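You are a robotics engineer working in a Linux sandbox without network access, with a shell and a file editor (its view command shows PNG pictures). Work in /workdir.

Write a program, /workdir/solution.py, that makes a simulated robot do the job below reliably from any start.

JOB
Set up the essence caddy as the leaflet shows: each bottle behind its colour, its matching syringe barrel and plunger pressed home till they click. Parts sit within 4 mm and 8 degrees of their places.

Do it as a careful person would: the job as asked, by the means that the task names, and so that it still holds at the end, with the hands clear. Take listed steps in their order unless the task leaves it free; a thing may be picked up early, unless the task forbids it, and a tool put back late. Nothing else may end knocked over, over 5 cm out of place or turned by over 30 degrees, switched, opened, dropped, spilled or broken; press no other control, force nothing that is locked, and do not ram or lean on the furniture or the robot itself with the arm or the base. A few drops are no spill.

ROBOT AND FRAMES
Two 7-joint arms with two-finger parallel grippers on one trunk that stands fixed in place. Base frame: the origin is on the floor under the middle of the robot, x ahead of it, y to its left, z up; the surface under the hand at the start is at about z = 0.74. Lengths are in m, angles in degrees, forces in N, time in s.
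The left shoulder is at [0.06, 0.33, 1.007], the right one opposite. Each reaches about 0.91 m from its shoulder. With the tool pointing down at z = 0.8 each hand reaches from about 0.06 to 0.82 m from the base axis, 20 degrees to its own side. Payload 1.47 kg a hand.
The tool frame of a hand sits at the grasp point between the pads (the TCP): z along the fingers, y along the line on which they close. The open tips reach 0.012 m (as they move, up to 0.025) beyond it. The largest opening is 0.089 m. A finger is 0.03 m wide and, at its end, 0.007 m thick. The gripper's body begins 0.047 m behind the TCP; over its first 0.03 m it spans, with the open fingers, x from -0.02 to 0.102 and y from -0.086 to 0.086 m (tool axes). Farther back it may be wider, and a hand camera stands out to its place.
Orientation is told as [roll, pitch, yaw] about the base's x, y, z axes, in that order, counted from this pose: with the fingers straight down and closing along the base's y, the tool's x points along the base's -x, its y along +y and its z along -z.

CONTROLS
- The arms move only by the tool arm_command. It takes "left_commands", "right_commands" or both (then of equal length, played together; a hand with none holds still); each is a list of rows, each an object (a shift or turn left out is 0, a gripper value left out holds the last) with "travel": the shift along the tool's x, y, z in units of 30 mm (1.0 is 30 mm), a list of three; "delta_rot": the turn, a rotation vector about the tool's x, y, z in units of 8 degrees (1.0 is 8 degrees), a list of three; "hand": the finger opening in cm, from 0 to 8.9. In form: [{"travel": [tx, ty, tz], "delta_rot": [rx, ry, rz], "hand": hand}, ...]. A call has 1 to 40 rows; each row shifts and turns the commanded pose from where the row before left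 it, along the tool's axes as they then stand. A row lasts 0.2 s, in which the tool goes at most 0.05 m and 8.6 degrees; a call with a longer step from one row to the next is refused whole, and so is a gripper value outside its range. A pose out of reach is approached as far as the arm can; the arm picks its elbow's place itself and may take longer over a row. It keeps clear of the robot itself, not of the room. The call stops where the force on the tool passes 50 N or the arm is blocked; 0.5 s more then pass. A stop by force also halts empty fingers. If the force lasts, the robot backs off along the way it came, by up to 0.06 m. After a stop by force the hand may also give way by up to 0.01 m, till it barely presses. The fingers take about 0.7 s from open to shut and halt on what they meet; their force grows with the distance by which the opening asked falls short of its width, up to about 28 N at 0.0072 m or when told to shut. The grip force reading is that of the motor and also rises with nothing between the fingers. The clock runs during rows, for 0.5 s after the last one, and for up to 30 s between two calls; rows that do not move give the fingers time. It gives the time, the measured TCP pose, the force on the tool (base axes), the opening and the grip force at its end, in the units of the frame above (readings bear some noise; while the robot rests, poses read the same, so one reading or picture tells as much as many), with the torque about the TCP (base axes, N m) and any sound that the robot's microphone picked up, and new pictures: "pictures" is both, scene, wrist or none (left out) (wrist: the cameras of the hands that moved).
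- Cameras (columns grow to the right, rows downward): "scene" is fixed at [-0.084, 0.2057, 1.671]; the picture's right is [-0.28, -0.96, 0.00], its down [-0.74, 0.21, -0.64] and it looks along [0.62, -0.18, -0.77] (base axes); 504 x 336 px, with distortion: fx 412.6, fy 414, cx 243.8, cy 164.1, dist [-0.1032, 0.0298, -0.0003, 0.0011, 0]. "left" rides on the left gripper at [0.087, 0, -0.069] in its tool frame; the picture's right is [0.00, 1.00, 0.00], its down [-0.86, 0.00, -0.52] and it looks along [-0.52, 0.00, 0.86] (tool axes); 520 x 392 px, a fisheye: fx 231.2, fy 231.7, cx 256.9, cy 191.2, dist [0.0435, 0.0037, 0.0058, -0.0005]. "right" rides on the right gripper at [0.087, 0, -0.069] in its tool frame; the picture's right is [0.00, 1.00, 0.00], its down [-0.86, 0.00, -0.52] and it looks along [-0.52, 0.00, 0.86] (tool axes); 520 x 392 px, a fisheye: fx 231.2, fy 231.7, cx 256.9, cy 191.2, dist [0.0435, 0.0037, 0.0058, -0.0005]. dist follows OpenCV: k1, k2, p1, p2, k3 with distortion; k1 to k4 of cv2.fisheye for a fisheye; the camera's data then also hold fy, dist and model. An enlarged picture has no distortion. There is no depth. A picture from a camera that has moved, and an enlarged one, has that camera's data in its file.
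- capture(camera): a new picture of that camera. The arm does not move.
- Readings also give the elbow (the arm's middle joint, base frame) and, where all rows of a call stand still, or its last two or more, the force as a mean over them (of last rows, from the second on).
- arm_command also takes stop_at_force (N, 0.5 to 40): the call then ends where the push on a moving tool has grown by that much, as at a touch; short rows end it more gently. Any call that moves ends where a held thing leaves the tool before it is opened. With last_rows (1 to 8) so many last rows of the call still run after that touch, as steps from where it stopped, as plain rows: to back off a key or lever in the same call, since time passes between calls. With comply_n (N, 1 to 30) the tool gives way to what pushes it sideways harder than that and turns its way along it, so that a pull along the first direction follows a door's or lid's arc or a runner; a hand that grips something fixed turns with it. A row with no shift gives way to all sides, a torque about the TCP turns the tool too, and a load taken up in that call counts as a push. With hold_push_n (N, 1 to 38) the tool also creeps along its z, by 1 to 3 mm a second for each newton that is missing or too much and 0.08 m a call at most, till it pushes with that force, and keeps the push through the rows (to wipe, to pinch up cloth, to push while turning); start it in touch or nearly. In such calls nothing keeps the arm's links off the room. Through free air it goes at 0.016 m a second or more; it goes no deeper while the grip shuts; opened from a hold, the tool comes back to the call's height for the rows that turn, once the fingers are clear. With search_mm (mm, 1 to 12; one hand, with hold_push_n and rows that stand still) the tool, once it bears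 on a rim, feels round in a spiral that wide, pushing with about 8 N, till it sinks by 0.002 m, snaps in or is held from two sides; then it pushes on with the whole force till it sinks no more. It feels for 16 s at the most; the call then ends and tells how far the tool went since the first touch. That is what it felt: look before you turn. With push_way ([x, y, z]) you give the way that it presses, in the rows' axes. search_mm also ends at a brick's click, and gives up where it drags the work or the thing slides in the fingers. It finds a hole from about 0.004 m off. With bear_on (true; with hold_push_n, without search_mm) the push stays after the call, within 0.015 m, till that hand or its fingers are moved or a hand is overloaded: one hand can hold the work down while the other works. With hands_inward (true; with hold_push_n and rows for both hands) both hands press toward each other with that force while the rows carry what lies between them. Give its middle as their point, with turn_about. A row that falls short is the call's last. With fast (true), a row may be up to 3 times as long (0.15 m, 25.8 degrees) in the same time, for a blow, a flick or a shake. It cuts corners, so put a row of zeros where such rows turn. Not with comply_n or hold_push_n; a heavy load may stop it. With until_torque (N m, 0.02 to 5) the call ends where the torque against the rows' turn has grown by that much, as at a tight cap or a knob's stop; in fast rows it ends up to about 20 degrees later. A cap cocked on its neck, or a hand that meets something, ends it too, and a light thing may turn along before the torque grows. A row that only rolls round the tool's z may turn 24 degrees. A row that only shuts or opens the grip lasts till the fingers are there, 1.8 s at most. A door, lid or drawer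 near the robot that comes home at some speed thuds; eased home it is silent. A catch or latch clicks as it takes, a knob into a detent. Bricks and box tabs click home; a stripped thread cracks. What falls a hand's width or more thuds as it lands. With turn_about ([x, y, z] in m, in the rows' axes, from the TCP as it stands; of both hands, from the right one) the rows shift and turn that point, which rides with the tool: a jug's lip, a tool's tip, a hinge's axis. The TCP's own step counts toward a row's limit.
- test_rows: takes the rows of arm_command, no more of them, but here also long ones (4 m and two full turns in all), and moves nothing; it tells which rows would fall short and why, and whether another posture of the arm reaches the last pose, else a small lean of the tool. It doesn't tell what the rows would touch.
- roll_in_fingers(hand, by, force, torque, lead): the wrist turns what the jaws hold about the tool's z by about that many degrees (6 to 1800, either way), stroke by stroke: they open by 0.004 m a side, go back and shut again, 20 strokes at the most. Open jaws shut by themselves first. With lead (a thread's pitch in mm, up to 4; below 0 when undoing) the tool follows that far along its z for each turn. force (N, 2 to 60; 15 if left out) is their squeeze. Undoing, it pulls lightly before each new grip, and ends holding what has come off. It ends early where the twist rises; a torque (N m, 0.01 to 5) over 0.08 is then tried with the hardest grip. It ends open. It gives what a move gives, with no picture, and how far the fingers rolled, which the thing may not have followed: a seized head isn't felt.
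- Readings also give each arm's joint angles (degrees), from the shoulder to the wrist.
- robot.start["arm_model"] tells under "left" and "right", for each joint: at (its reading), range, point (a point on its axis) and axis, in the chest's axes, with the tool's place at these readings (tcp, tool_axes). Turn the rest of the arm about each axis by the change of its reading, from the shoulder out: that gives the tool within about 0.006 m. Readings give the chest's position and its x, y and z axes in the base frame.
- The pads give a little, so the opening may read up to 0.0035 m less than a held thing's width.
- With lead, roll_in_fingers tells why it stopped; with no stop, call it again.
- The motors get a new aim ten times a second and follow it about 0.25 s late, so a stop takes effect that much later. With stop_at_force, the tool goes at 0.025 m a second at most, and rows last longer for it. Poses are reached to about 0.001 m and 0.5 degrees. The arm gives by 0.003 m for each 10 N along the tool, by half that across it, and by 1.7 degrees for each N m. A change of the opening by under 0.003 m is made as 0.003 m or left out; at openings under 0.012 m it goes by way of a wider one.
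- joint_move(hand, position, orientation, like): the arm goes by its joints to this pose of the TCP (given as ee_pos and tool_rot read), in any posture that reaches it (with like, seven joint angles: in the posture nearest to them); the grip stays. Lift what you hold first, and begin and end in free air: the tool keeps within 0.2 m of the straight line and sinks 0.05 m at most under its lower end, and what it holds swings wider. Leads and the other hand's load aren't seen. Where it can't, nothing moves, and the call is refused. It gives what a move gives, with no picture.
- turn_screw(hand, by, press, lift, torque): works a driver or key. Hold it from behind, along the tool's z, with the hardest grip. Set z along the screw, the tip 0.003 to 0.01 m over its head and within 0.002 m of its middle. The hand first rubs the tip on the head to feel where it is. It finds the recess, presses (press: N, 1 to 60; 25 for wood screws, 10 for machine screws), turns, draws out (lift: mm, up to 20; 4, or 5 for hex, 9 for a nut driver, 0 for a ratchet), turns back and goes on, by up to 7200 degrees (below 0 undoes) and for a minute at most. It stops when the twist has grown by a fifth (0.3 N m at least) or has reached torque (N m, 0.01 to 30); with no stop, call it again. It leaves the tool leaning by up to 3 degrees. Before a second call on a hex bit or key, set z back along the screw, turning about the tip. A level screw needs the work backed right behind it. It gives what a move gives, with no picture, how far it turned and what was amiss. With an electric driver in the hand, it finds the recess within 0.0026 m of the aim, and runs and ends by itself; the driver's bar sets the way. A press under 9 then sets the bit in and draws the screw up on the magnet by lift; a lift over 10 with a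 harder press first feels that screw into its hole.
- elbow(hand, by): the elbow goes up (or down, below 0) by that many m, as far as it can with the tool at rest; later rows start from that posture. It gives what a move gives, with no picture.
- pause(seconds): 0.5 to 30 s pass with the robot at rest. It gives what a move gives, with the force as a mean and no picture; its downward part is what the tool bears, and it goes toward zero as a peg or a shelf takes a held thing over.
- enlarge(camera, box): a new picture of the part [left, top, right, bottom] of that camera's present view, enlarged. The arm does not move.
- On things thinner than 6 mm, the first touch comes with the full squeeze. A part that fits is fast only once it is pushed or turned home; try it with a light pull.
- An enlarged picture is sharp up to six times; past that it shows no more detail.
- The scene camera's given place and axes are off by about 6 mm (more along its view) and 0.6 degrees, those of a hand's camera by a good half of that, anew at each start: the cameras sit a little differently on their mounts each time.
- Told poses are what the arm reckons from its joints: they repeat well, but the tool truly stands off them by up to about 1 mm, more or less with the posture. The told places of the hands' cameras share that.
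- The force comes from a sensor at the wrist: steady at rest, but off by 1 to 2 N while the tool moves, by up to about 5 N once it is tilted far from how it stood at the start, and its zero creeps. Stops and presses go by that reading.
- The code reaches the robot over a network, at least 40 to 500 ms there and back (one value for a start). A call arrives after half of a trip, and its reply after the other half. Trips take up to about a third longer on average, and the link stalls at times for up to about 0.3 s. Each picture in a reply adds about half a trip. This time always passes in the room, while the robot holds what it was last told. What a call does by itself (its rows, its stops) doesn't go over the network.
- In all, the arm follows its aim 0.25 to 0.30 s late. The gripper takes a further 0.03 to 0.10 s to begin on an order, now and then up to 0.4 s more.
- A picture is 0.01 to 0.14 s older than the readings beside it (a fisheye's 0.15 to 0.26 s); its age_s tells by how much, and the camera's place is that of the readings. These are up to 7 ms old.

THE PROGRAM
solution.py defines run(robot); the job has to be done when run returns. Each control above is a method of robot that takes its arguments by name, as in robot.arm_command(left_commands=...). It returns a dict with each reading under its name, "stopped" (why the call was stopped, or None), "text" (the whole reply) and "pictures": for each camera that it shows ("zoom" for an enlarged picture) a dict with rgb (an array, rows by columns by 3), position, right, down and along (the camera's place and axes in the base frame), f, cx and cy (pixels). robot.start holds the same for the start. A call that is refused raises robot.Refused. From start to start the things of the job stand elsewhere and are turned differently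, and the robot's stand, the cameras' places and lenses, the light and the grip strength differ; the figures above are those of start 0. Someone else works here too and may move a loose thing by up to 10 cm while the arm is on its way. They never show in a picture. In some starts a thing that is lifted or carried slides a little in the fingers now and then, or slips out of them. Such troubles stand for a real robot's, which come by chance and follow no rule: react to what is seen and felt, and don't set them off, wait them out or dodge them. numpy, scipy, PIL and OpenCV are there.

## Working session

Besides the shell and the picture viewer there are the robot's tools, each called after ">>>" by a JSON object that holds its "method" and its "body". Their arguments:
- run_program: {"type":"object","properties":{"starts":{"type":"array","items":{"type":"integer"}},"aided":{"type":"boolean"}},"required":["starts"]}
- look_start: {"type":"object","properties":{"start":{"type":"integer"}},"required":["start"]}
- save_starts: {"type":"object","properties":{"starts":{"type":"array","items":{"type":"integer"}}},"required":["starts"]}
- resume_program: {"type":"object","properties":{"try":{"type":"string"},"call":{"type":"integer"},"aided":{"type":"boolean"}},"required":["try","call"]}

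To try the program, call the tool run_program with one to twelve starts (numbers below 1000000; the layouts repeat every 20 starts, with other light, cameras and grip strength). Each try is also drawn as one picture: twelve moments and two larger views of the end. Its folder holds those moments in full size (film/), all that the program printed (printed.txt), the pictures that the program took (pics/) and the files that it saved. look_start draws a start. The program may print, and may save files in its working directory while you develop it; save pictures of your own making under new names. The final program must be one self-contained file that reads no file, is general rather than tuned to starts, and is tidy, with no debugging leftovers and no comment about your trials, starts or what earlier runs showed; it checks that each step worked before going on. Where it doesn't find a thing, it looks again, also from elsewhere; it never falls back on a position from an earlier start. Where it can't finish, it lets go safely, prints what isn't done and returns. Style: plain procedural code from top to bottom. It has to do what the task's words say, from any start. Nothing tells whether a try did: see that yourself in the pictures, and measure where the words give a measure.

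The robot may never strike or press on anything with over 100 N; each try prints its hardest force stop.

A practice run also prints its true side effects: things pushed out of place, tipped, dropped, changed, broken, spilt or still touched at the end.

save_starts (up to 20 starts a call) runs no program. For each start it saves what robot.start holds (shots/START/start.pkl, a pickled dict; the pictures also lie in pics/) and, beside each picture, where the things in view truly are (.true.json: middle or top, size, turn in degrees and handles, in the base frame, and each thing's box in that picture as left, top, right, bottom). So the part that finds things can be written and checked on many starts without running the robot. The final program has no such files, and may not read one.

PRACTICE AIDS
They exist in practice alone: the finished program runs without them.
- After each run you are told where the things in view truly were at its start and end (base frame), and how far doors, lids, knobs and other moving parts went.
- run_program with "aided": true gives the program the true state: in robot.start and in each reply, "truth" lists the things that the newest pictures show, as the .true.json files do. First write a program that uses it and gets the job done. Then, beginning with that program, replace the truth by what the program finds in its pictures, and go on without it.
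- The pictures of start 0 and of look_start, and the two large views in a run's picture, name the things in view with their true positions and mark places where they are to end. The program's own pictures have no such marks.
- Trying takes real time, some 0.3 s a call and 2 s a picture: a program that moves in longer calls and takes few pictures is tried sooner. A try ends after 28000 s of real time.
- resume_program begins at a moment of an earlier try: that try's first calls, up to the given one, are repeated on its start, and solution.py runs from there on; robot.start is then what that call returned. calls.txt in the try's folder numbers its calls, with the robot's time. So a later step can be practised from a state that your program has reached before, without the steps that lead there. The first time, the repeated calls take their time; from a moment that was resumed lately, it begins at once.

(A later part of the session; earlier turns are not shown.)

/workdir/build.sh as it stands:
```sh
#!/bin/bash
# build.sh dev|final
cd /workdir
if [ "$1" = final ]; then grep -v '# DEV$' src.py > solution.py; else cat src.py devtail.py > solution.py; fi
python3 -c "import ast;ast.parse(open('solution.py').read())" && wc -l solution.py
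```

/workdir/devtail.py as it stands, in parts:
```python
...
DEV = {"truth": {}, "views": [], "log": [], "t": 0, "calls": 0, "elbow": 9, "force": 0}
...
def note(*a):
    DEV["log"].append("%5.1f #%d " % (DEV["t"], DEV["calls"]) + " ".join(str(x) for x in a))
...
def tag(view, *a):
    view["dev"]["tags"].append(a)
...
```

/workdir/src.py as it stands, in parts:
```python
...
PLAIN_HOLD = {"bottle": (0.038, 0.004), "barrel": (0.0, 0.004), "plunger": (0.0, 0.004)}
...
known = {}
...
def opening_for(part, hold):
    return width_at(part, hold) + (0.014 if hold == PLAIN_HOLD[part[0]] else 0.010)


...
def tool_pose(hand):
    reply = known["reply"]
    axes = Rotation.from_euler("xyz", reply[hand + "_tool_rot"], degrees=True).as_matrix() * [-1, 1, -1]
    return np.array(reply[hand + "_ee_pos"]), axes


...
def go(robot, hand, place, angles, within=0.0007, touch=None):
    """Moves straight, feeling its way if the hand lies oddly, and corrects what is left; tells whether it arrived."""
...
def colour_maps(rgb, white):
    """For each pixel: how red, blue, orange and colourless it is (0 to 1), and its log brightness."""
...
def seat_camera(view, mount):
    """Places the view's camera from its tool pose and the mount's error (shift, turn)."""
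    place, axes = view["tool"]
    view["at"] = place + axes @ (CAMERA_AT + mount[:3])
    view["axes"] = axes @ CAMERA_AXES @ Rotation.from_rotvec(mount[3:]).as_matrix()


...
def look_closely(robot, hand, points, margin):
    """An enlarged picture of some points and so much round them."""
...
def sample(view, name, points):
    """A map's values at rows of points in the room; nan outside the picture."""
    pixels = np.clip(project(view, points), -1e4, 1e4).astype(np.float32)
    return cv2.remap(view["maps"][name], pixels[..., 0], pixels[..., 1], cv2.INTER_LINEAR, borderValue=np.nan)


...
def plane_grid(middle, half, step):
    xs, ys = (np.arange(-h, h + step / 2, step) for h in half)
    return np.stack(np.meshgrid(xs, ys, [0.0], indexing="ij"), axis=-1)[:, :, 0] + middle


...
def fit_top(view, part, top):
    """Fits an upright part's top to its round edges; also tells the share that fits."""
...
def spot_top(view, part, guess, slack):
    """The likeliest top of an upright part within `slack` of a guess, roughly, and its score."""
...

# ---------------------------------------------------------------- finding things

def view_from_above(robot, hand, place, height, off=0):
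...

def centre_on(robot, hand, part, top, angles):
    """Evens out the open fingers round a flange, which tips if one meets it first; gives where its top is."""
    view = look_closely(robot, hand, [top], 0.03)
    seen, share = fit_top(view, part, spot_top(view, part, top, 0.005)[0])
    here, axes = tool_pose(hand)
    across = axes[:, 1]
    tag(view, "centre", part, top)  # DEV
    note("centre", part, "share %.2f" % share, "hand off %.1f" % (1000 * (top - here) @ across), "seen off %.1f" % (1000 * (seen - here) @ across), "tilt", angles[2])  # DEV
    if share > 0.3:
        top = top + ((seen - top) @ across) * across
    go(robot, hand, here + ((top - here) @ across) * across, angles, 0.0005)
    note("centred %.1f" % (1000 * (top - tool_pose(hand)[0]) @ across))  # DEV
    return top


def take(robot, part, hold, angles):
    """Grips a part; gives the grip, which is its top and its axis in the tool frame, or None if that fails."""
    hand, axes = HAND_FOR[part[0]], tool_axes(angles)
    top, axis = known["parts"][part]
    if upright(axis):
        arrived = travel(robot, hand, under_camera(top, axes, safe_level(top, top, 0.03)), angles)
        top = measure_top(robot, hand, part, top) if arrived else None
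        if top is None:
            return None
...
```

```bash
cd /workdir; cp final_v4.py solution.py; for d in runs/040_start*; do echo == $d; grep -E " (centre|centred|shut|held) |trial .*held|FAILED|TROUBLE" $d/log.txt | grep -v "'bottle'" | sed -E "s/^ *[0-9.]+ #[0-9]+ //; s/\[[-0-9., ]{30,}\]$//; s/ERR \[[^]]*\]//; s/[(),']//g" | awk '/^centre /{printf "\n%s %s sh %s hand %s seen %s tilt %s",$2,$3,$5,$8,$11,$13;next} /^centred/{printf " -> %s",$2;next} /^shut/{printf " | sh %s bias %s true %s",$5,$7,$10;next} /trial/{printf " | mouth true %s",$10;next} {printf "\n%s",$0} END{print ""}'; done
```

```text
== runs/040_start1008

barrel orange sh 0.60 hand 0.3 seen 0.2 tilt 10.000000000000002 -> 0.2 | sh 0.21 bias -1.8 true 0 | mouth true 0
barrel blue sh 0.71 hand 0.5 seen 1.4 tilt 14.999999999999996 -> 0.1 | sh 0.68 bias 0.4 true 0 | mouth true 1
barrel red sh 0.76 hand 0.9 seen 2.4 tilt 14.999999999999996 -> -0.4 | sh 0.70 bias 0.5 true 1 | mouth true 1
plunger orange sh 0.86 hand 0.1 seen 0.5 tilt 20.0 -> 0.1 | sh 0.69 bias 0.4 true 0 | mouth true 0
plunger blue sh 0.90 hand 0.2 seen -0.0 tilt 14.999999999999993 -> -0.0 | sh 0.74 bias 0.5 true 0 | mouth true 0
plunger red sh 0.89 hand -0.3 seen -0.2 tilt 15.000000000000002 -> 0.4 | sh 0.38 bias 1.2 true 0 | mouth true 0
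== runs/040_start122

barrel orange sh 0.67 hand -0.0 seen -0.5 tilt 9.999999999999998 -> -0.3 | sh 0.60 bias -1.7 true 1 | mouth true 1
barrel blue sh 0.74 hand 0.4 seen -0.1 tilt 10.000000000000002 -> -0.1 | sh 0.66 bias -1.7 true 1 | mouth true 1
barrel red sh 0.70 hand 0.2 seen 0.3 tilt 9.999999999999998 -> 0.3 | sh 0.73 bias -1.6 true 1 | mouth true 1
plunger orange sh 0.76 hand 0.4 seen -0.4 tilt 14.999999999999993 -> -0.4 | sh 0.65 bias -1.6 true 1 | mouth true 1
plunger blue sh 0.85 hand -0.3 seen -1.9 tilt 14.999999999999996 -> -0.0 | sh 0.75 bias -1.6 true 1 | mouth true 1
plunger red sh 0.86 hand 0.2 seen -0.7 tilt 14.999999999999998 -> -0.4 | sh 0.89 bias -1.6 true 1 | mouth true 1
== runs/040_start123

barrel orange sh 0.72 hand 0.4 seen -0.3 tilt 14.999999999999998 -> -0.3 | sh 0.72 bias 0.3 true 0 | mouth true 1
barrel blue sh 0.64 hand 0.4 seen 0.6 tilt 14.999999999999996 -> -0.0 | sh 0.72 bias 0.4 true 0 | mouth true 0
barrel red sh 0.67 hand -0.4 seen -0.4 tilt 14.999999999999998 -> -0.4 | sh 0.74 bias 0.4 true 1 | mouth true 1
plunger orange sh 0.85 hand 0.4 seen 0.4 tilt 20.0 -> 0.4 | sh 0.69 bias 0.4 true 0 | mouth true 0
plunger blue sh 0.83 hand 0.5 seen 0.8 tilt 14.999999999999998 -> -0.5 | sh 0.83 bias 0.4 true 0 | mouth true 0
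plunger red sh 0.88 hand 0.0 seen -0.2 tilt 14.999999999999993 -> -0.2 | sh 0.76 bias 0.4 true 0 | mouth true 0
== runs/040_start125

barrel orange sh 0.61 hand 0.2 seen 0.7 tilt 9.999999999999998 -> -0.1 | sh 0.70 bias 0.8 true 1 | mouth true 1
barrel blue sh 0.74 hand 0.3 seen 1.1 tilt 9.999999999999998 -> -0.3 | sh 0.72 bias 0.7 true 1 | mouth true 0
barrel red sh 0.78 hand 0.1 seen 0.5 tilt 15.000000000000002 -> 0.5 | sh 0.70 bias 0.9 true 0 | mouth true 0
plunger orange sh 0.86 hand 0.2 seen 0.3 tilt 19.999999999999996 -> 0.3 | sh 0.68 bias 0.8 true 0 | mouth true 1
plunger blue sh 0.85 hand -0.8 seen -0.1 tilt 10.0 -> -0.1 | sh 0.50 bias 1.8 true 1 | mouth true 0
plunger red sh 0.81 hand -0.3 seen -0.1 tilt 15.000000000000002 -> -0.1 | sh 0.53 bias 1.5 true 1 | mouth true 1
== runs/040_start133

barrel orange sh 0.78 hand -0.2 seen 0.3 tilt 19.999999999999996 -> -0.2 | sh 0.69 bias 0.1 true 0 | mouth true 0
barrel blue sh 0.72 hand -0.1 seen -0.2 tilt 14.99999999999999 -> -0.2 | sh 0.77 bias 0.1 true 1 | mouth true 1
barrel red sh 0.81 hand 0.3 seen 0.2 tilt 25.000000000000004 -> 0.2 | sh 0.68 bias 0.2 true 0 | mouth true 1
plunger orange sh 0.82 hand -0.1 seen -0.1 tilt 15.000000000000002 -> -0.1 | sh 0.71 bias 0.1 true 0 | mouth true 0
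plunger blue sh 0.93 hand 0.1 seen 0.1 tilt 20.0 -> 0.1 | sh 0.85 bias 0.2 true 0 | mouth true 0
plunger red sh 0.99 hand 0.4 seen 0.4 tilt 29.999999999999996 -> 0.4 | sh 0.88 bias 0.2 true 1 | mouth true 1
== runs/040_start138

barrel orange sh 0.65 hand 0.4 seen 1.1 tilt 9.999999999999998 -> 0.3 | sh 0.68 bias 1.4 true 1 | mouth true 1
barrel blue sh 0.74 hand 0.7 seen 1.2 tilt 19.999999999999996 -> -0.1 | sh 0.72 bias 1.4 true 0 | mouth true 0
barrel red sh 0.87 hand -0.1 seen 0.6 tilt 24.999999999999996 -> 0.2 | sh 0.76 bias 1.3 true 1 | mouth true 1
plunger orange sh 0.86 hand -0.3 seen 0.5 tilt 19.999999999999996 -> 0.1 | sh 0.69 bias 1.2 true 1 | mouth true 1
plunger blue sh 0.92 hand 0.6 seen 0.9 tilt 19.999999999999996 -> -0.2 | sh 0.75 bias 1.3 true 1 | mouth true 1
plunger red sh 0.92 hand -0.2 seen 0.5 tilt 24.999999999999996 -> 0.5 | sh 0.88 bias 1.3 true 1 | mouth true 1
```

```bash
cd /workdir; cat > t_fingers.py <<'E'
import pickle,glob,re,sys,numpy as np,cv2
src=open('src.py').read()
src='\n'.join(l for l in src.split('\n') if not l.endswith('# DEV'))
exec(src)
def load(v):
    pic=dict(v['pic']); rgb=cv2.imdecode(v['png'],1)
    view={"tool":v['tool'],"fisheye":pic.get("dist"),"middle":(pic["cx"],pic["cy"]),"focal":(pic["f"],pic.get("fy",pic["f"])),"maps":colour_maps(rgb,v['white'])}
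    seat_camera(view,v['mount']); return view,rgb
def midline(view,names,opening):
    here,axes=view["tool"]
    step=0.0001
    ys=np.arange(-0.033,0.033,step)
    grid=here+np.stack(np.meshgrid([0.015],ys,np.arange(0.0,0.022,0.001),indexing="ij"),axis=-1)[0]@axes.T
    slopes=np.hstack([np.nan_to_num(np.gradient(sample(view,n,grid),axis=0)) for n in names])
    slopes=np.sign(slopes)*np.sqrt(np.abs(slopes))
    slopes[np.abs(ys)<opening/2-0.004]=0
    shifts=np.arange(-60,61)
    sc=[-(slopes*np.roll(slopes[::-1],s,axis=0)).sum()/(slopes**2).sum() for s in shifts]
    i=np.argmax(sc)
    return (shifts[i]*step/2+ys.mean())*1000,sc[i]
tiles=[]
for d in sorted(glob.glob('runs/040_start*')):
    bias=np.median([float(x) for x in re.findall(r'bias (-?[0-9.]+)',open(d+'/log.txt').read())])
    out={}
    for v in pickle.load(open(d+'/views.pkl','rb')):
        for t in v['tags']:
            if t[0]=='centre':
                view,rgb=load(v); op=opening_for(t[1],PLAIN_HOLD[t[1][0]])
                for names in (('light',),('plain',),('light','plain')):
                    out.setdefault(names,[]).append('%.1f(%.2f)'%midline(view,names,op))
                if len(out[('light',)]) in (1,6): tiles.append(cv2.resize(rgb,(260,260)))
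    print(d,bias)
    for k,o in out.items(): print('   ',k,*o)
cv2.imwrite('/tmp/p.png',np.vstack([np.hstack(tiles[:6]),np.hstack(tiles[6:12])])[...,::-1])
E
python3 t_fingers.py
```

```text
runs/040_start1008 0.45
    ('light',) 0.5(0.45) 0.5(0.31) 0.5(0.44) 0.5(0.40) 0.5(0.19) 0.5(0.42)
    ('plain',) 0.5(0.17) 0.5(0.20) 0.4(0.36) 0.5(0.44) 0.6(0.72) 0.5(0.48)
    ('light', 'plain') 0.5(0.30) 0.5(0.25) 0.5(0.39) 0.5(0.41) 0.6(0.38) 0.5(0.45)
runs/040_start122 -1.6
    ('light',) -1.6(0.38) -1.6(0.35) -1.6(0.37) 0.9(0.14) -1.2(0.11) -1.6(0.35)
    ('plain',) -1.6(0.40) -1.4(0.30) -1.6(0.33) -1.6(0.40) -1.5(0.41) -1.6(0.59)
    ('light', 'plain') -1.6(0.39) -1.5(0.27) -1.6(0.34) -1.6(0.15) -1.6(0.20) -1.6(0.43)
runs/040_start123 0.4
    ('light',) 0.4(0.54) 0.5(0.42) 0.5(0.29) 0.5(0.39) 0.4(0.32) 0.4(0.53)
    ('plain',) 0.4(0.38) 0.6(0.27) 0.4(0.30) 0.5(0.57) 0.4(0.29) 0.4(0.46)
    ('light', 'plain') 0.4(0.43) 0.5(0.26) 0.4(0.29) 0.5(0.47) 0.4(0.31) 0.4(0.50)
runs/040_start125 0.8500000000000001
    ('light',) 0.8(0.38) 0.8(0.28) 0.8(0.30) 0.8(0.35) 0.6(0.17) 0.7(0.17)
    ('plain',) 0.8(0.16) 0.8(0.12) 0.8(0.36) 0.7(0.52) 0.7(0.26) 0.8(0.51)
    ('light', 'plain') 0.8(0.26) 0.8(0.19) 0.8(0.33) 0.7(0.42) 0.7(0.20) 0.7(0.31)
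runs/040_start133 0.15000000000000002
    ('light',) 0.1(0.31) 0.1(0.25) 0.2(0.32) 0.1(0.39) 0.2(0.19) 0.1(0.24)
    ('plain',) 0.1(0.57) 0.1(0.62) 0.1(0.37) 0.1(0.25) 0.2(0.51) 0.2(0.45)
    ('light', 'plain') 0.1(0.42) 0.1(0.39) 0.2(0.33) 0.1(0.33) 0.2(0.31) 0.1(0.31)
runs/040_start138 1.3
    ('light',) 1.3(0.40) 1.3(0.41) 1.3(0.24) 1.3(0.41) 1.2(0.18) 1.2(0.26)
    ('plain',) 1.3(0.33) 1.2(0.10) 1.2(0.60) 1.3(0.38) 1.3(0.52) 1.3(0.81)
    ('light', 'plain') 1.3(0.36) 1.3(0.28) 1.3(0.39) 1.3(0.40) 1.3(0.29) 1.3(0.46)
```

View /tmp/p.png

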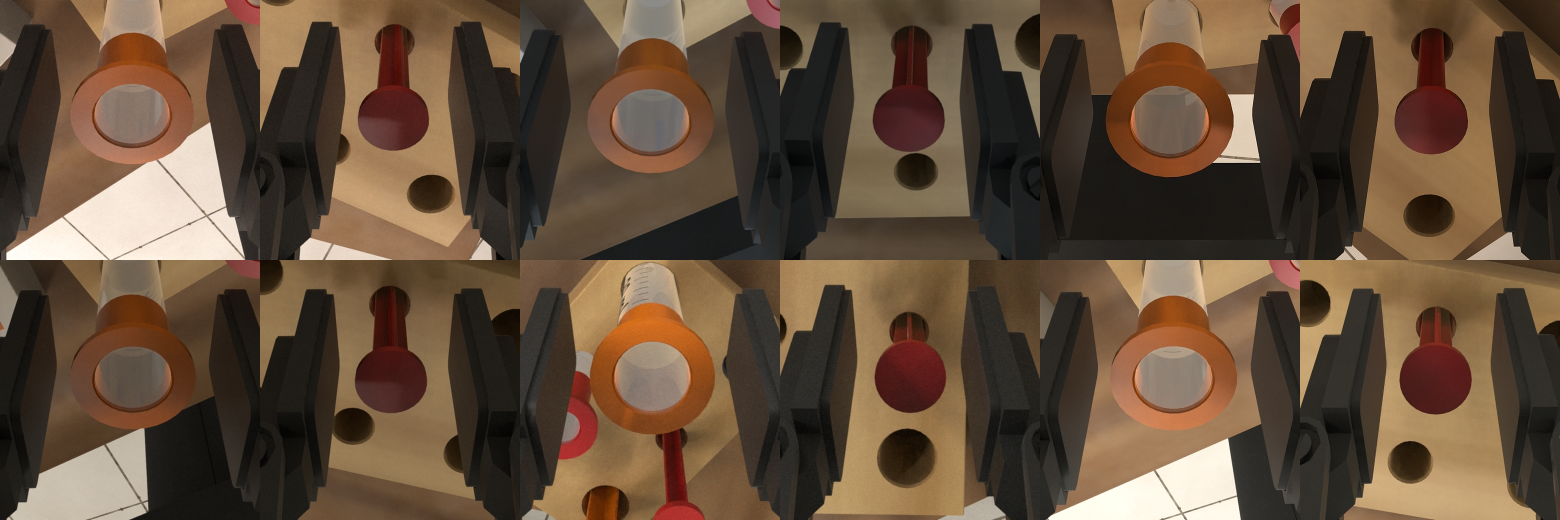

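```bash
cd /workdir; python3 - <<'E'
s=open('src.py').read()
a=s.index('def centre_on('); b=s.index('def take(')
s=s[:a]+'''def centre_on(robot, hand, part, top, angles):
    """Evens out the open fingers round a flange, which tips if one meets it first; gives where its top is."""
    view = look_closely(robot, hand, [top], 0.03)
    seen, share = fit_top(view, part, spot_top(view, part, top, 0.005)[0])
    here, axes = tool_pose(hand)
    across = axes[:, 1]
    tag(view, "centre", part, top)  # DEV
    note("centre", part, "share %.2f" % share, "hand off %.1f" % (1000 * (top - here) @ across), "seen off %.1f" % (1000 * (seen - here) @ across), "mid %.1f" % (1000 * finger_midline(view)))  # DEV
    if share > 0.4:
        top = top + ((seen - top) @ across) * across
    go(robot, hand, here + ((top - here) @ across - finger_midline(view)) * across, angles, 0.0005)
    note("centred %.1f" % (1000 * ((top - tool_pose(hand)[0]) @ across - finger_midline(view))))  # DEV
    return top


'''+s[b:]
s=s.replace('''# ---------------------------------------------------------------- finding things
''','''def finger_midline(view):
    """Where, along the tool's y, the open fingertips mirror each other in a picture."""
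    step, (place, axes) = 0.0002, view["tool"]
    grid = plane_grid([0, 0.011, 0.015], (0.033, 0.011), step)
    points, fingers = place + grid @ axes[:, [1, 2, 0]].T, np.abs(grid[..., 0]) > known["opening"] / 2 - 0.004
    slopes = fingers * np.nan_to_num(np.gradient([sample(view, name, points) for name in ("light", "plain")], axis=1))
    slopes = np.sign(slopes) * np.sqrt(np.abs(slopes))
    shifts = sorted(range(-30, 31), key=abs)
    return step / 2 * min(shifts, key=lambda shift: (slopes * np.roll(slopes[:, ::-1], shift, axis=1)).sum())


# ---------------------------------------------------------------- finding things
''')
open('src.py','w').write(s)
E
cat > t_fingers2.py <<'E'
exec(open('t_fingers.py').read().split('def midline')[0])
for d in sorted(glob.glob('runs/040_start*')):
    bias=np.median([float(x) for x in re.findall(r'bias (-?[0-9.]+)',open(d+'/log.txt').read())]); o=[]
    for v in pickle.load(open(d+'/views.pkl','rb')):
        for t in v['tags']:
            if t[0]=='centre':
                view,rgb=load(v); known["opening"]=opening_for(t[1],PLAIN_HOLD[t[1][0]]); o.append('%.1f'%(1000*finger_midline(view)))
    print(d,'%.2f'%bias,*o)
E
python3 t_fingers2.py; ./build.sh dev; grep -v '# DEV$' src.py | awk 'length>120' | wc -l; grep -v '# DEV$' src.py | diff final_v4.py -
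```

```text
runs/040_start1008 0.45 0.4 0.5 0.4 0.5 0.5 0.5
runs/040_start122 -1.60 -1.7 -1.5 -1.6 -1.6 -1.6 -1.6
runs/040_start123 0.40 0.4 0.5 0.4 0.5 0.4 0.4
runs/040_start125 0.85 0.8 0.8 0.7 0.7 0.6 0.7
runs/040_start133 0.15 0.1 0.1 0.1 0.1 0.1 0.1
runs/040_start138 1.30 1.3 1.3 1.2 1.2 1.2 1.2
1289 solution.py
0
769a770,780
> def finger_midline(view):
>     """Where, along the tool's y, the open fingertips mirror each other in a picture."""
>     step, (place, axes) = 0.0002, view["tool"]
>     grid = plane_grid([0, 0.011, 0.015], (0.033, 0.011), step)
>     points, fingers = place + grid @ axes[:, [1, 2, 0]].T, np.abs(grid[..., 0]) > known["opening"] / 2 - 0.004
>     slopes = fingers * np.nan_to_num(np.gradient([sample(view, name, points) for name in ("light", "plain")], axis=1))
>     slopes = np.sign(slopes) * np.sqrt(np.abs(slopes))
>     shifts = sorted(range(-30, 31), key=abs)
>     return step / 2 * min(shifts, key=lambda shift: (slopes * np.roll(slopes[:, ::-1], shift, axis=1)).sum())
> 
> 
902a914,925
> def centre_on(robot, hand, part, top, angles):
>     """Evens out the open fingers round a flange, which tips if one meets it first; gives where its top is."""
>     view = look_closely(robot, hand, [top], 0.03)
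>     seen, share = fit_top(view, part, spot_top(view, part, top, 0.005)[0])
>     here, axes = tool_pose(hand)
>     across = axes[:, 1]
>     if share > 0.4:
>         top = top + ((seen - top) @ across) * across
>     go(robot, hand, here + ((top - here) @ across - finger_midline(view)) * across, angles, 0.0005)
>     return top
> 
> 
920a944,945
>         if upright(axis) and hold[0] == 0:
>             top = centre_on(robot, hand, part, top, angles)
```

>>> {"method": "run_program", "body": {"starts": [122,138,140,144,149], "aided": true}}

```text
start 122: the program ran to its end; ended at 657 s after 438 calls; force stops 0; side effects: none; picture: runs/041_start122/film.png
truly, at the start (base frame, m): marble essence caddy middle [0.364, 0.038, 0.755], turned -84.0 degrees; red essence bottle middle [0.307, 0.219, 0.784], turned 157.0 degrees; blue essence bottle middle [0.383, 0.204, 0.784], turned 70.0 degrees; orange essence bottle middle [0.443, 0.398, 0.784], turned 90.0 degrees; red syringe barrel middle [0.345, -0.185, 0.782], turned -88.0 degrees; red syringe plunger middle [0.397, -0.183, 0.785], turned -88.0 degrees; blue syringe barrel middle [0.347, -0.231, 0.79], turned -88.0 degrees; blue syringe plunger middle [0.395, -0.137, 0.793], turned -88.0 degrees; orange syringe barrel middle [0.343, -0.139, 0.796], turned -88.0 degrees; orange syringe plunger middle [0.399, -0.229, 0.799], turned -88.0 degrees; essence caddy leaflet middle [0.561, 0.06, 0.873], turned -90.0 degrees; light switch rocker middle [0.685, 0.1, 1.193], turned to 7.0 degrees (shut -7.0, open 7.0); syringe block middle [0.371, -0.184, 0.76], turned -88.0 degrees
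truly, at the end (base frame, m): marble essence caddy middle [0.364, 0.038, 0.755], turned -84.0 degrees; red essence bottle middle [0.369, 0.11, 0.792], turned -173.0 degrees; blue essence bottle middle [0.376, 0.039, 0.792], turned 69.0 degrees; orange essence bottle middle [0.383, -0.033, 0.792], turned -30.0 degrees; red syringe barrel middle [0.369, 0.11, 0.862], turned -19.0 degrees; red syringe plunger middle [0.369, 0.11, 0.878], turned -53.0 degrees; blue syringe barrel middle [0.376, 0.039, 0.87], turned 3.0 degrees; blue syringe plunger middle [0.376, 0.039, 0.886], turned -37.0 degrees; orange syringe barrel middle [0.383, -0.033, 0.876], turned -18.0 degrees; orange syringe plunger middle [0.383, -0.033, 0.892], turned -118.0 degrees; scrap tray middle [0.295, 0.53, 0.752], turned -90.0 degrees; pump block middle [0.405, 0.58, 0.786], turned -90.0 degrees; perfume flacon middle [0.39, 0.72, 0.787], turned -90.0 degrees
truly, parts that move: light switch rocker turns from -7 (shut) to 7 (open) degrees: 7 at the start, 7 to 7 on the way, 7 at the end
The caddy is set up.

start 138: the program ran to its end; ended at 791 s after 459 calls; force stops 0; side effects: none; picture: runs/041_start138/film.png
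truly, at the start (base frame, m): marble essence caddy middle [0.652, 0.052, 0.755], turned -85.0 degrees; red essence bottle middle [0.629, 0.245, 0.784], turned -125.0 degrees; blue essence bottle middle [0.702, 0.253, 0.784], turned -87.0 degrees; orange essence bottle middle [0.696, 0.336, 0.784], turned 0.0 degrees; red syringe barrel middle [0.628, -0.181, 0.782], turned -91.0 degrees; red syringe plunger middle [0.68, -0.182, 0.785], turned -91.0 degrees; blue syringe barrel middle [0.627, -0.227, 0.79], turned -91.0 degrees; blue syringe plunger middle [0.681, -0.136, 0.793], turned -91.0 degrees; orange syringe barrel middle [0.629, -0.135, 0.796], turned -91.0 degrees; orange syringe plunger middle [0.679, -0.228, 0.799], turned -91.0 degrees; syringe block middle [0.654, -0.181, 0.76], turned -91.0 degrees; scrap tray middle [0.595, 0.53, 0.752], turned -90.0 degrees; essence caddy leaflet middle [0.846, 0.065, 0.873], turned -88.0 degrees; white spray pump middle [0.705, 0.58, 0.802], turned -90.0 degrees
truly, at the end (base frame, m): marble essence caddy middle [0.652, 0.052, 0.755], turned -85.0 degrees; red essence bottle middle [0.657, 0.125, 0.792], turned -135.0 degrees; blue essence bottle middle [0.664, 0.053, 0.792], turned -87.0 degrees; orange essence bottle middle [0.67, -0.019, 0.792], turned -51.0 degrees; red syringe barrel middle [0.657, 0.125, 0.862], turned -55.0 degrees; red syringe plunger middle [0.657, 0.125, 0.878], turned -62.0 degrees; blue syringe barrel middle [0.664, 0.053, 0.87], turned -31.0 degrees; blue syringe plunger middle [0.664, 0.053, 0.886], turned -97.0 degrees; orange syringe barrel middle [0.67, -0.019, 0.876], turned -32.0 degrees; orange syringe plunger middle [0.67, -0.019, 0.892], turned -100.0 degrees
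truly, parts that move: light switch rocker turns from -7 (shut) to 7 (open) degrees: 7 at the start, 7 to 7 on the way, 7 at the end
The caddy is set up.

start 140: the program ran to its end; ended at 725 s after 461 calls; force stops 0; side effects: none; picture: runs/041_start140/film.png
truly, at the start (base frame, m): marble essence caddy middle [0.602, 0.009, 0.755], turned -146.0 degrees; red essence bottle middle [0.675, 0.174, 0.784], turned -143.0 degrees; blue essence bottle middle [0.729, 0.125, 0.784], turned -128.0 degrees; orange essence bottle middle [0.843, 0.151, 0.784], turned 112.0 degrees; red syringe barrel middle [0.392, -0.147, 0.782], turned -103.0 degrees; red syringe plunger middle [0.443, -0.159, 0.785], turned -103.0 degrees; blue syringe barrel middle [0.382, -0.192, 0.79], turned -103.0 degrees; blue syringe plunger middle [0.454, -0.115, 0.793], turned -103.0 degrees; orange syringe barrel middle [0.403, -0.103, 0.796], turned -103.0 degrees; orange syringe plunger middle [0.432, -0.204, 0.799], turned -103.0 degrees; syringe block middle [0.418, -0.153, 0.76], turned -103.0 degrees; essence caddy leaflet middle [0.703, -0.158, 0.873], turned -136.0 degrees
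truly, at the end (base frame, m): marble essence caddy middle [0.602, 0.009, 0.755], turned -146.0 degrees; red essence bottle middle [0.668, 0.04, 0.792], turned -109.0 degrees; blue essence bottle middle [0.608, 0.0, 0.792], turned -98.0 degrees; orange essence bottle middle [0.55, -0.04, 0.792], turned 82.0 degrees; red syringe barrel middle [0.668, 0.04, 0.862], turned -81.0 degrees; red syringe plunger middle [0.668, 0.04, 0.878], turned -92.0 degrees; blue syringe barrel middle [0.608, 0.0, 0.87], turned -64.0 degrees; blue syringe plunger middle [0.608, 0.0, 0.886], turned -115.0 degrees; orange syringe barrel middle [0.55, -0.04, 0.876], turned 168.0 degrees; orange syringe plunger middle [0.55, -0.04, 0.892], turned -108.0 degrees
truly, parts that move: light switch rocker turns from -7 (shut) to 7 (open) degrees: 7 at the start, 7 to 7 on the way, 7 at the end
The caddy is set up.

start 144: the program ran to its end; ended at 698 s after 423 calls; force stops 0; side effects: none; picture: runs/041_start144/film.png
truly, at the start (base frame, m): marble essence caddy middle [0.456, 0.043, 0.755], turned 71.0 degrees; red essence bottle middle [0.362, 0.265, 0.784], turned -67.0 degrees; blue essence bottle middle [0.441, 0.24, 0.784], turned 149.0 degrees; orange essence bottle middle [0.393, 0.336, 0.784], turned 13.0 degrees; red syringe barrel middle [0.448, -0.169, 0.782], turned -98.0 degrees; red syringe plunger middle [0.5, -0.177, 0.785], turned -98.0 degrees; blue syringe barrel middle [0.442, -0.215, 0.79], turned -98.0 degrees; blue syringe plunger middle [0.507, -0.132, 0.793], turned -98.0 degrees; orange syringe barrel middle [0.455, -0.124, 0.796], turned -98.0 degrees; orange syringe plunger middle [0.493, -0.223, 0.799], turned -98.0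 degrees; essence caddy leaflet middle [0.653, 0.096, 0.873], turned -89.0 degrees; syringe block middle [0.474, -0.173, 0.76], turned -98.0 degrees; light switch rocker middle [0.785, 0.1, 1.193], turned to 7.0 degrees (shut -7.0, open 7.0)
truly, at the end (base frame, m): marble essence caddy middle [0.456, 0.043, 0.755], turned 71.0 degrees; red essence bottle middle [0.422, -0.023, 0.792], turned -127.0 degrees; blue essence bottle middle [0.446, 0.046, 0.792], turned 89.0 degrees; orange essence bottle middle [0.47, 0.114, 0.792], turned -37.0 degrees; red syringe barrel middle [0.422, -0.023, 0.862], turned -33.0 degrees; red syringe plunger middle [0.422, -0.023, 0.878], turned -39.0 degrees; blue syringe barrel middle [0.446, 0.046, 0.87], turned -48.0 degrees; blue syringe plunger middle [0.446, 0.046, 0.886], turned -104.0 degrees; orange syringe barrel middle [0.47, 0.114, 0.876], turned -23.0 degrees; orange syringe plunger middle [0.47, 0.114, 0.892], turned -38.0 degrees; scrap tray middle [0.395, 0.53, 0.752], turned -90.0 degrees; white spray pump middle [0.505, 0.58, 0.802], turned -90.0 degrees; pump block middle [0.505, 0.58, 0.786], turned -90.0 degrees; perfume flacon middle [0.49, 0.72, 0.787], turned -90.0 degrees
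truly, parts that move: light switch rocker turns from -7 (shut) to 7 (open) degrees: 7 at the start, 7 to 7 on the way, 7 at the end
The caddy is set up.

start 149: the program ran to its end; ended at 749 s after 439 calls; force stops 0; side effects: none; picture: runs/041_start149/film.png
truly, at the start (base frame, m): marble essence caddy middle [0.437, 0.039, 0.755], turned -87.0 degrees; red essence bottle middle [0.366, 0.264, 0.784], turned 175.0 degrees; blue essence bottle middle [0.437, 0.205, 0.784], turned -162.0 degrees; orange essence bottle middle [0.433, 0.328, 0.784], turned -89.0 degrees; red syringe barrel middle [0.385, -0.175, 0.782], turned -88.0 degrees; red syringe plunger middle [0.437, -0.173, 0.785], turned -88.0 degrees; blue syringe barrel middle [0.387, -0.221, 0.79], turned -88.0 degrees; blue syringe plunger middle [0.436, -0.127, 0.793], turned -88.0 degrees; orange syringe barrel middle [0.384, -0.129, 0.796], turned -88.0 degrees; orange syringe plunger middle [0.439, -0.219, 0.799], turned -88.0 degrees; essence caddy leaflet middle [0.661, 0.06, 0.873], turned -90.0 degrees; syringe block middle [0.411, -0.174, 0.76], turned -88.0 degrees; light switch rocker middle [0.785, 0.1, 1.193], turned to 7.0 degrees (shut -7.0, open 7.0)
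truly, at the end (base frame, m): marble essence caddy middle [0.437, 0.039, 0.755], turned -87.0 degrees; red essence bottle middle [0.443, 0.111, 0.792], turned 95.0 degrees; blue essence bottle middle [0.448, 0.04, 0.792], turned -162.0 degrees; orange essence bottle middle [0.453, -0.032, 0.792], turned -179.0 degrees; red syringe barrel middle [0.442, 0.111, 0.862], turned -38.0 degrees; red syringe plunger middle [0.442, 0.111, 0.878], turned -55.0 degrees; blue syringe barrel middle [0.448, 0.039, 0.87], turned -9.0 degrees; blue syringe plunger middle [0.448, 0.039, 0.886], turned -34.0 degrees; orange syringe barrel middle [0.453, -0.032, 0.876], turned -18.0 degrees; orange syringe plunger middle [0.453, -0.032, 0.892], turned -83.0 degrees; scrap tray middle [0.395, 0.53, 0.752], turned -90.0 degrees; white spray pump middle [0.505, 0.58, 0.802], turned -90.0 degrees; pump block middle [0.505, 0.58, 0.786], turned -90.0 degrees; perfume flacon middle [0.49, 0.72, 0.787], turned -90.0 degrees
truly, parts that move: light switch rocker turns from -7 (shut) to 7 (open) degrees: 7 at the start, 7 to 7 on the way, 7 at the end
The caddy is set up.
```

```bash
cd /workdir; cp final_v4.py solution.py; for d in runs/041_start*; do echo -n == $d probes $(grep -c " trial " $d/log.txt); grep -E " (centre|centred|shut|held) |trial .*held|FAILED|TROUBLE" $d/log.txt | grep -v "held ('bottle'" | sed -E "s/^ *[0-9.]+ #[0-9]+ //; s/\[[-0-9., ]{30,}\]$//; s/ERR \[[^]]*\]//; s/[(),']//g" | awk '/^centre /{printf "\n%s %s sh %s seen %s mid %s",$2,$3,$5,$11,$13;next} /^centred/{printf " -> %s",$2;next} /^shut/{printf " | bias %s tilt %s",$7,$10;next} /trial/{printf " | at mouth %s",$10;next} {printf "\n%s",substr($0,1,110)} END{print ""}'; done
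```

```text
== runs/041_start122 probes 9
barrel orange sh 0.68 seen -0.1 mid -1.7 -> 0.1 | bias -1.7 tilt 0 | at mouth 0
barrel blue sh 0.73 seen -0.1 mid -1.6 -> -0.3 | bias -1.7 tilt 1 | at mouth 1
barrel red sh 0.71 seen -0.9 mid -1.7 -> -0.2 | bias -1.7 tilt 0 | at mouth 0
plunger orange sh 0.74 seen -0.9 mid -1.6 -> 0.6 | bias -1.7 tilt 0 | at mouth 0
plunger blue sh 0.94 seen -1.6 mid -1.7 -> 0.2 | bias -1.7 tilt 0 | at mouth 0
plunger red sh 0.83 seen -1.4 mid -1.7 -> 0.3 | bias -1.7 tilt 0 | at mouth 0
== runs/041_start138 probes 9
barrel orange sh 0.69 seen 0.3 mid 0.9 -> -0.4 | bias 1.0 tilt 0 | at mouth 0
barrel blue sh 0.73 seen 0.6 mid 1.0 -> -0.4 | bias 1.0 tilt 0 | at mouth 0
barrel red sh 0.87 seen -0.5 mid 0.9 -> 0.4 | bias 1.0 tilt 1 | at mouth 1
plunger orange sh 0.86 seen 0.4 mid 0.9 -> -0.0 | bias 1.0 tilt 0 | at mouth 1
plunger blue sh 0.89 seen 0.1 mid 0.9 -> 0.1 | bias 1.0 tilt 0 | at mouth 0
plunger red sh 0.94 seen 1.1 mid 1.0 -> 0.1 | bias 1.0 tilt 0 | at mouth 0
== runs/041_start140 probes 9
barrel orange sh 0.78 seen 0.4 mid 0.4 -> -0.1 | bias 0.5 tilt 0 | at mouth 0
barrel blue sh 0.65 seen 0.6 mid 0.4 -> 0.2 | bias 0.5 tilt 0 | at mouth 0
barrel red sh 0.80 seen 0.1 mid 0.4 -> -0.3 | bias 0.4 tilt 0 | at mouth 1
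plunger orange sh 0.86 seen 0.0 mid 0.4 -> -0.4 | bias 0.5 tilt 0 | at mouth 0
plunger blue sh 0.89 seen 0.4 mid 0.4 -> 0.0 | bias 0.5 tilt 0 | at mouth 0
plunger red sh 0.90 seen 0.9 mid 0.4 -> 0.5 | bias 0.5 tilt 0 | at mouth 0
== runs/041_start144 probes 9
barrel orange sh 0.76 seen 0.8 mid 0.5 -> 0.3 | bias 0.5 tilt 0 | at mouth 0
barrel blue sh 0.72 seen 0.2 mid 0.5 -> -0.3 | bias 0.5 tilt 0 | at mouth 0
barrel red sh 0.74 seen 0.2 mid 0.5 -> -0.3 | bias 0.5 tilt 0 | at mouth 0
plunger orange sh 0.79 seen 0.0 mid 0.5 -> -0.5 | bias 0.5 tilt 0 | at mouth 0
plunger blue sh 0.88 seen 0.8 mid 0.5 -> 0.3 | bias 0.6 tilt 0 | at mouth 0
plunger red sh 0.90 seen 0.1 mid 0.5 -> -0.1 | bias 0.5 tilt 0 | at mouth 0
== runs/041_start149 probes 9
barrel orange sh 0.58 seen 0.4 mid 0.7 -> -0.3 | bias 0.6 tilt 0 | at mouth 0
barrel blue sh 0.67 seen -0.1 mid 0.8 -> 0.5 | bias 0.7 tilt 0 | at mouth 1
barrel red sh 0.74 seen 0.0 mid 0.8 -> -0.7 | bias 0.6 tilt 0 | at mouth 0
plunger orange sh 0.82 seen 0.5 mid 0.7 -> -0.3 | bias 0.5 tilt 0 | at mouth 0
plunger blue sh 0.97 seen 0.3 mid 0.7 -> -0.4 | bias 0.7 tilt 0 | at mouth 1
plunger red sh 0.86 seen -0.3 mid 0.7 -> 0.2 | bias 0.4 tilt 0 | at mouth 0
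```

```bash
cd /workdir; ./build.sh final; cp solution.py final_v5.py; cp src.py src_v5.py; grep -nE "DEV|note\(|tag\(|open\(|truth" solution.py; python3 -m pyflakes solution.py 2>&1 | head -5
```

```text
1185 solution.py
python3.13: No module named pyflakes
```

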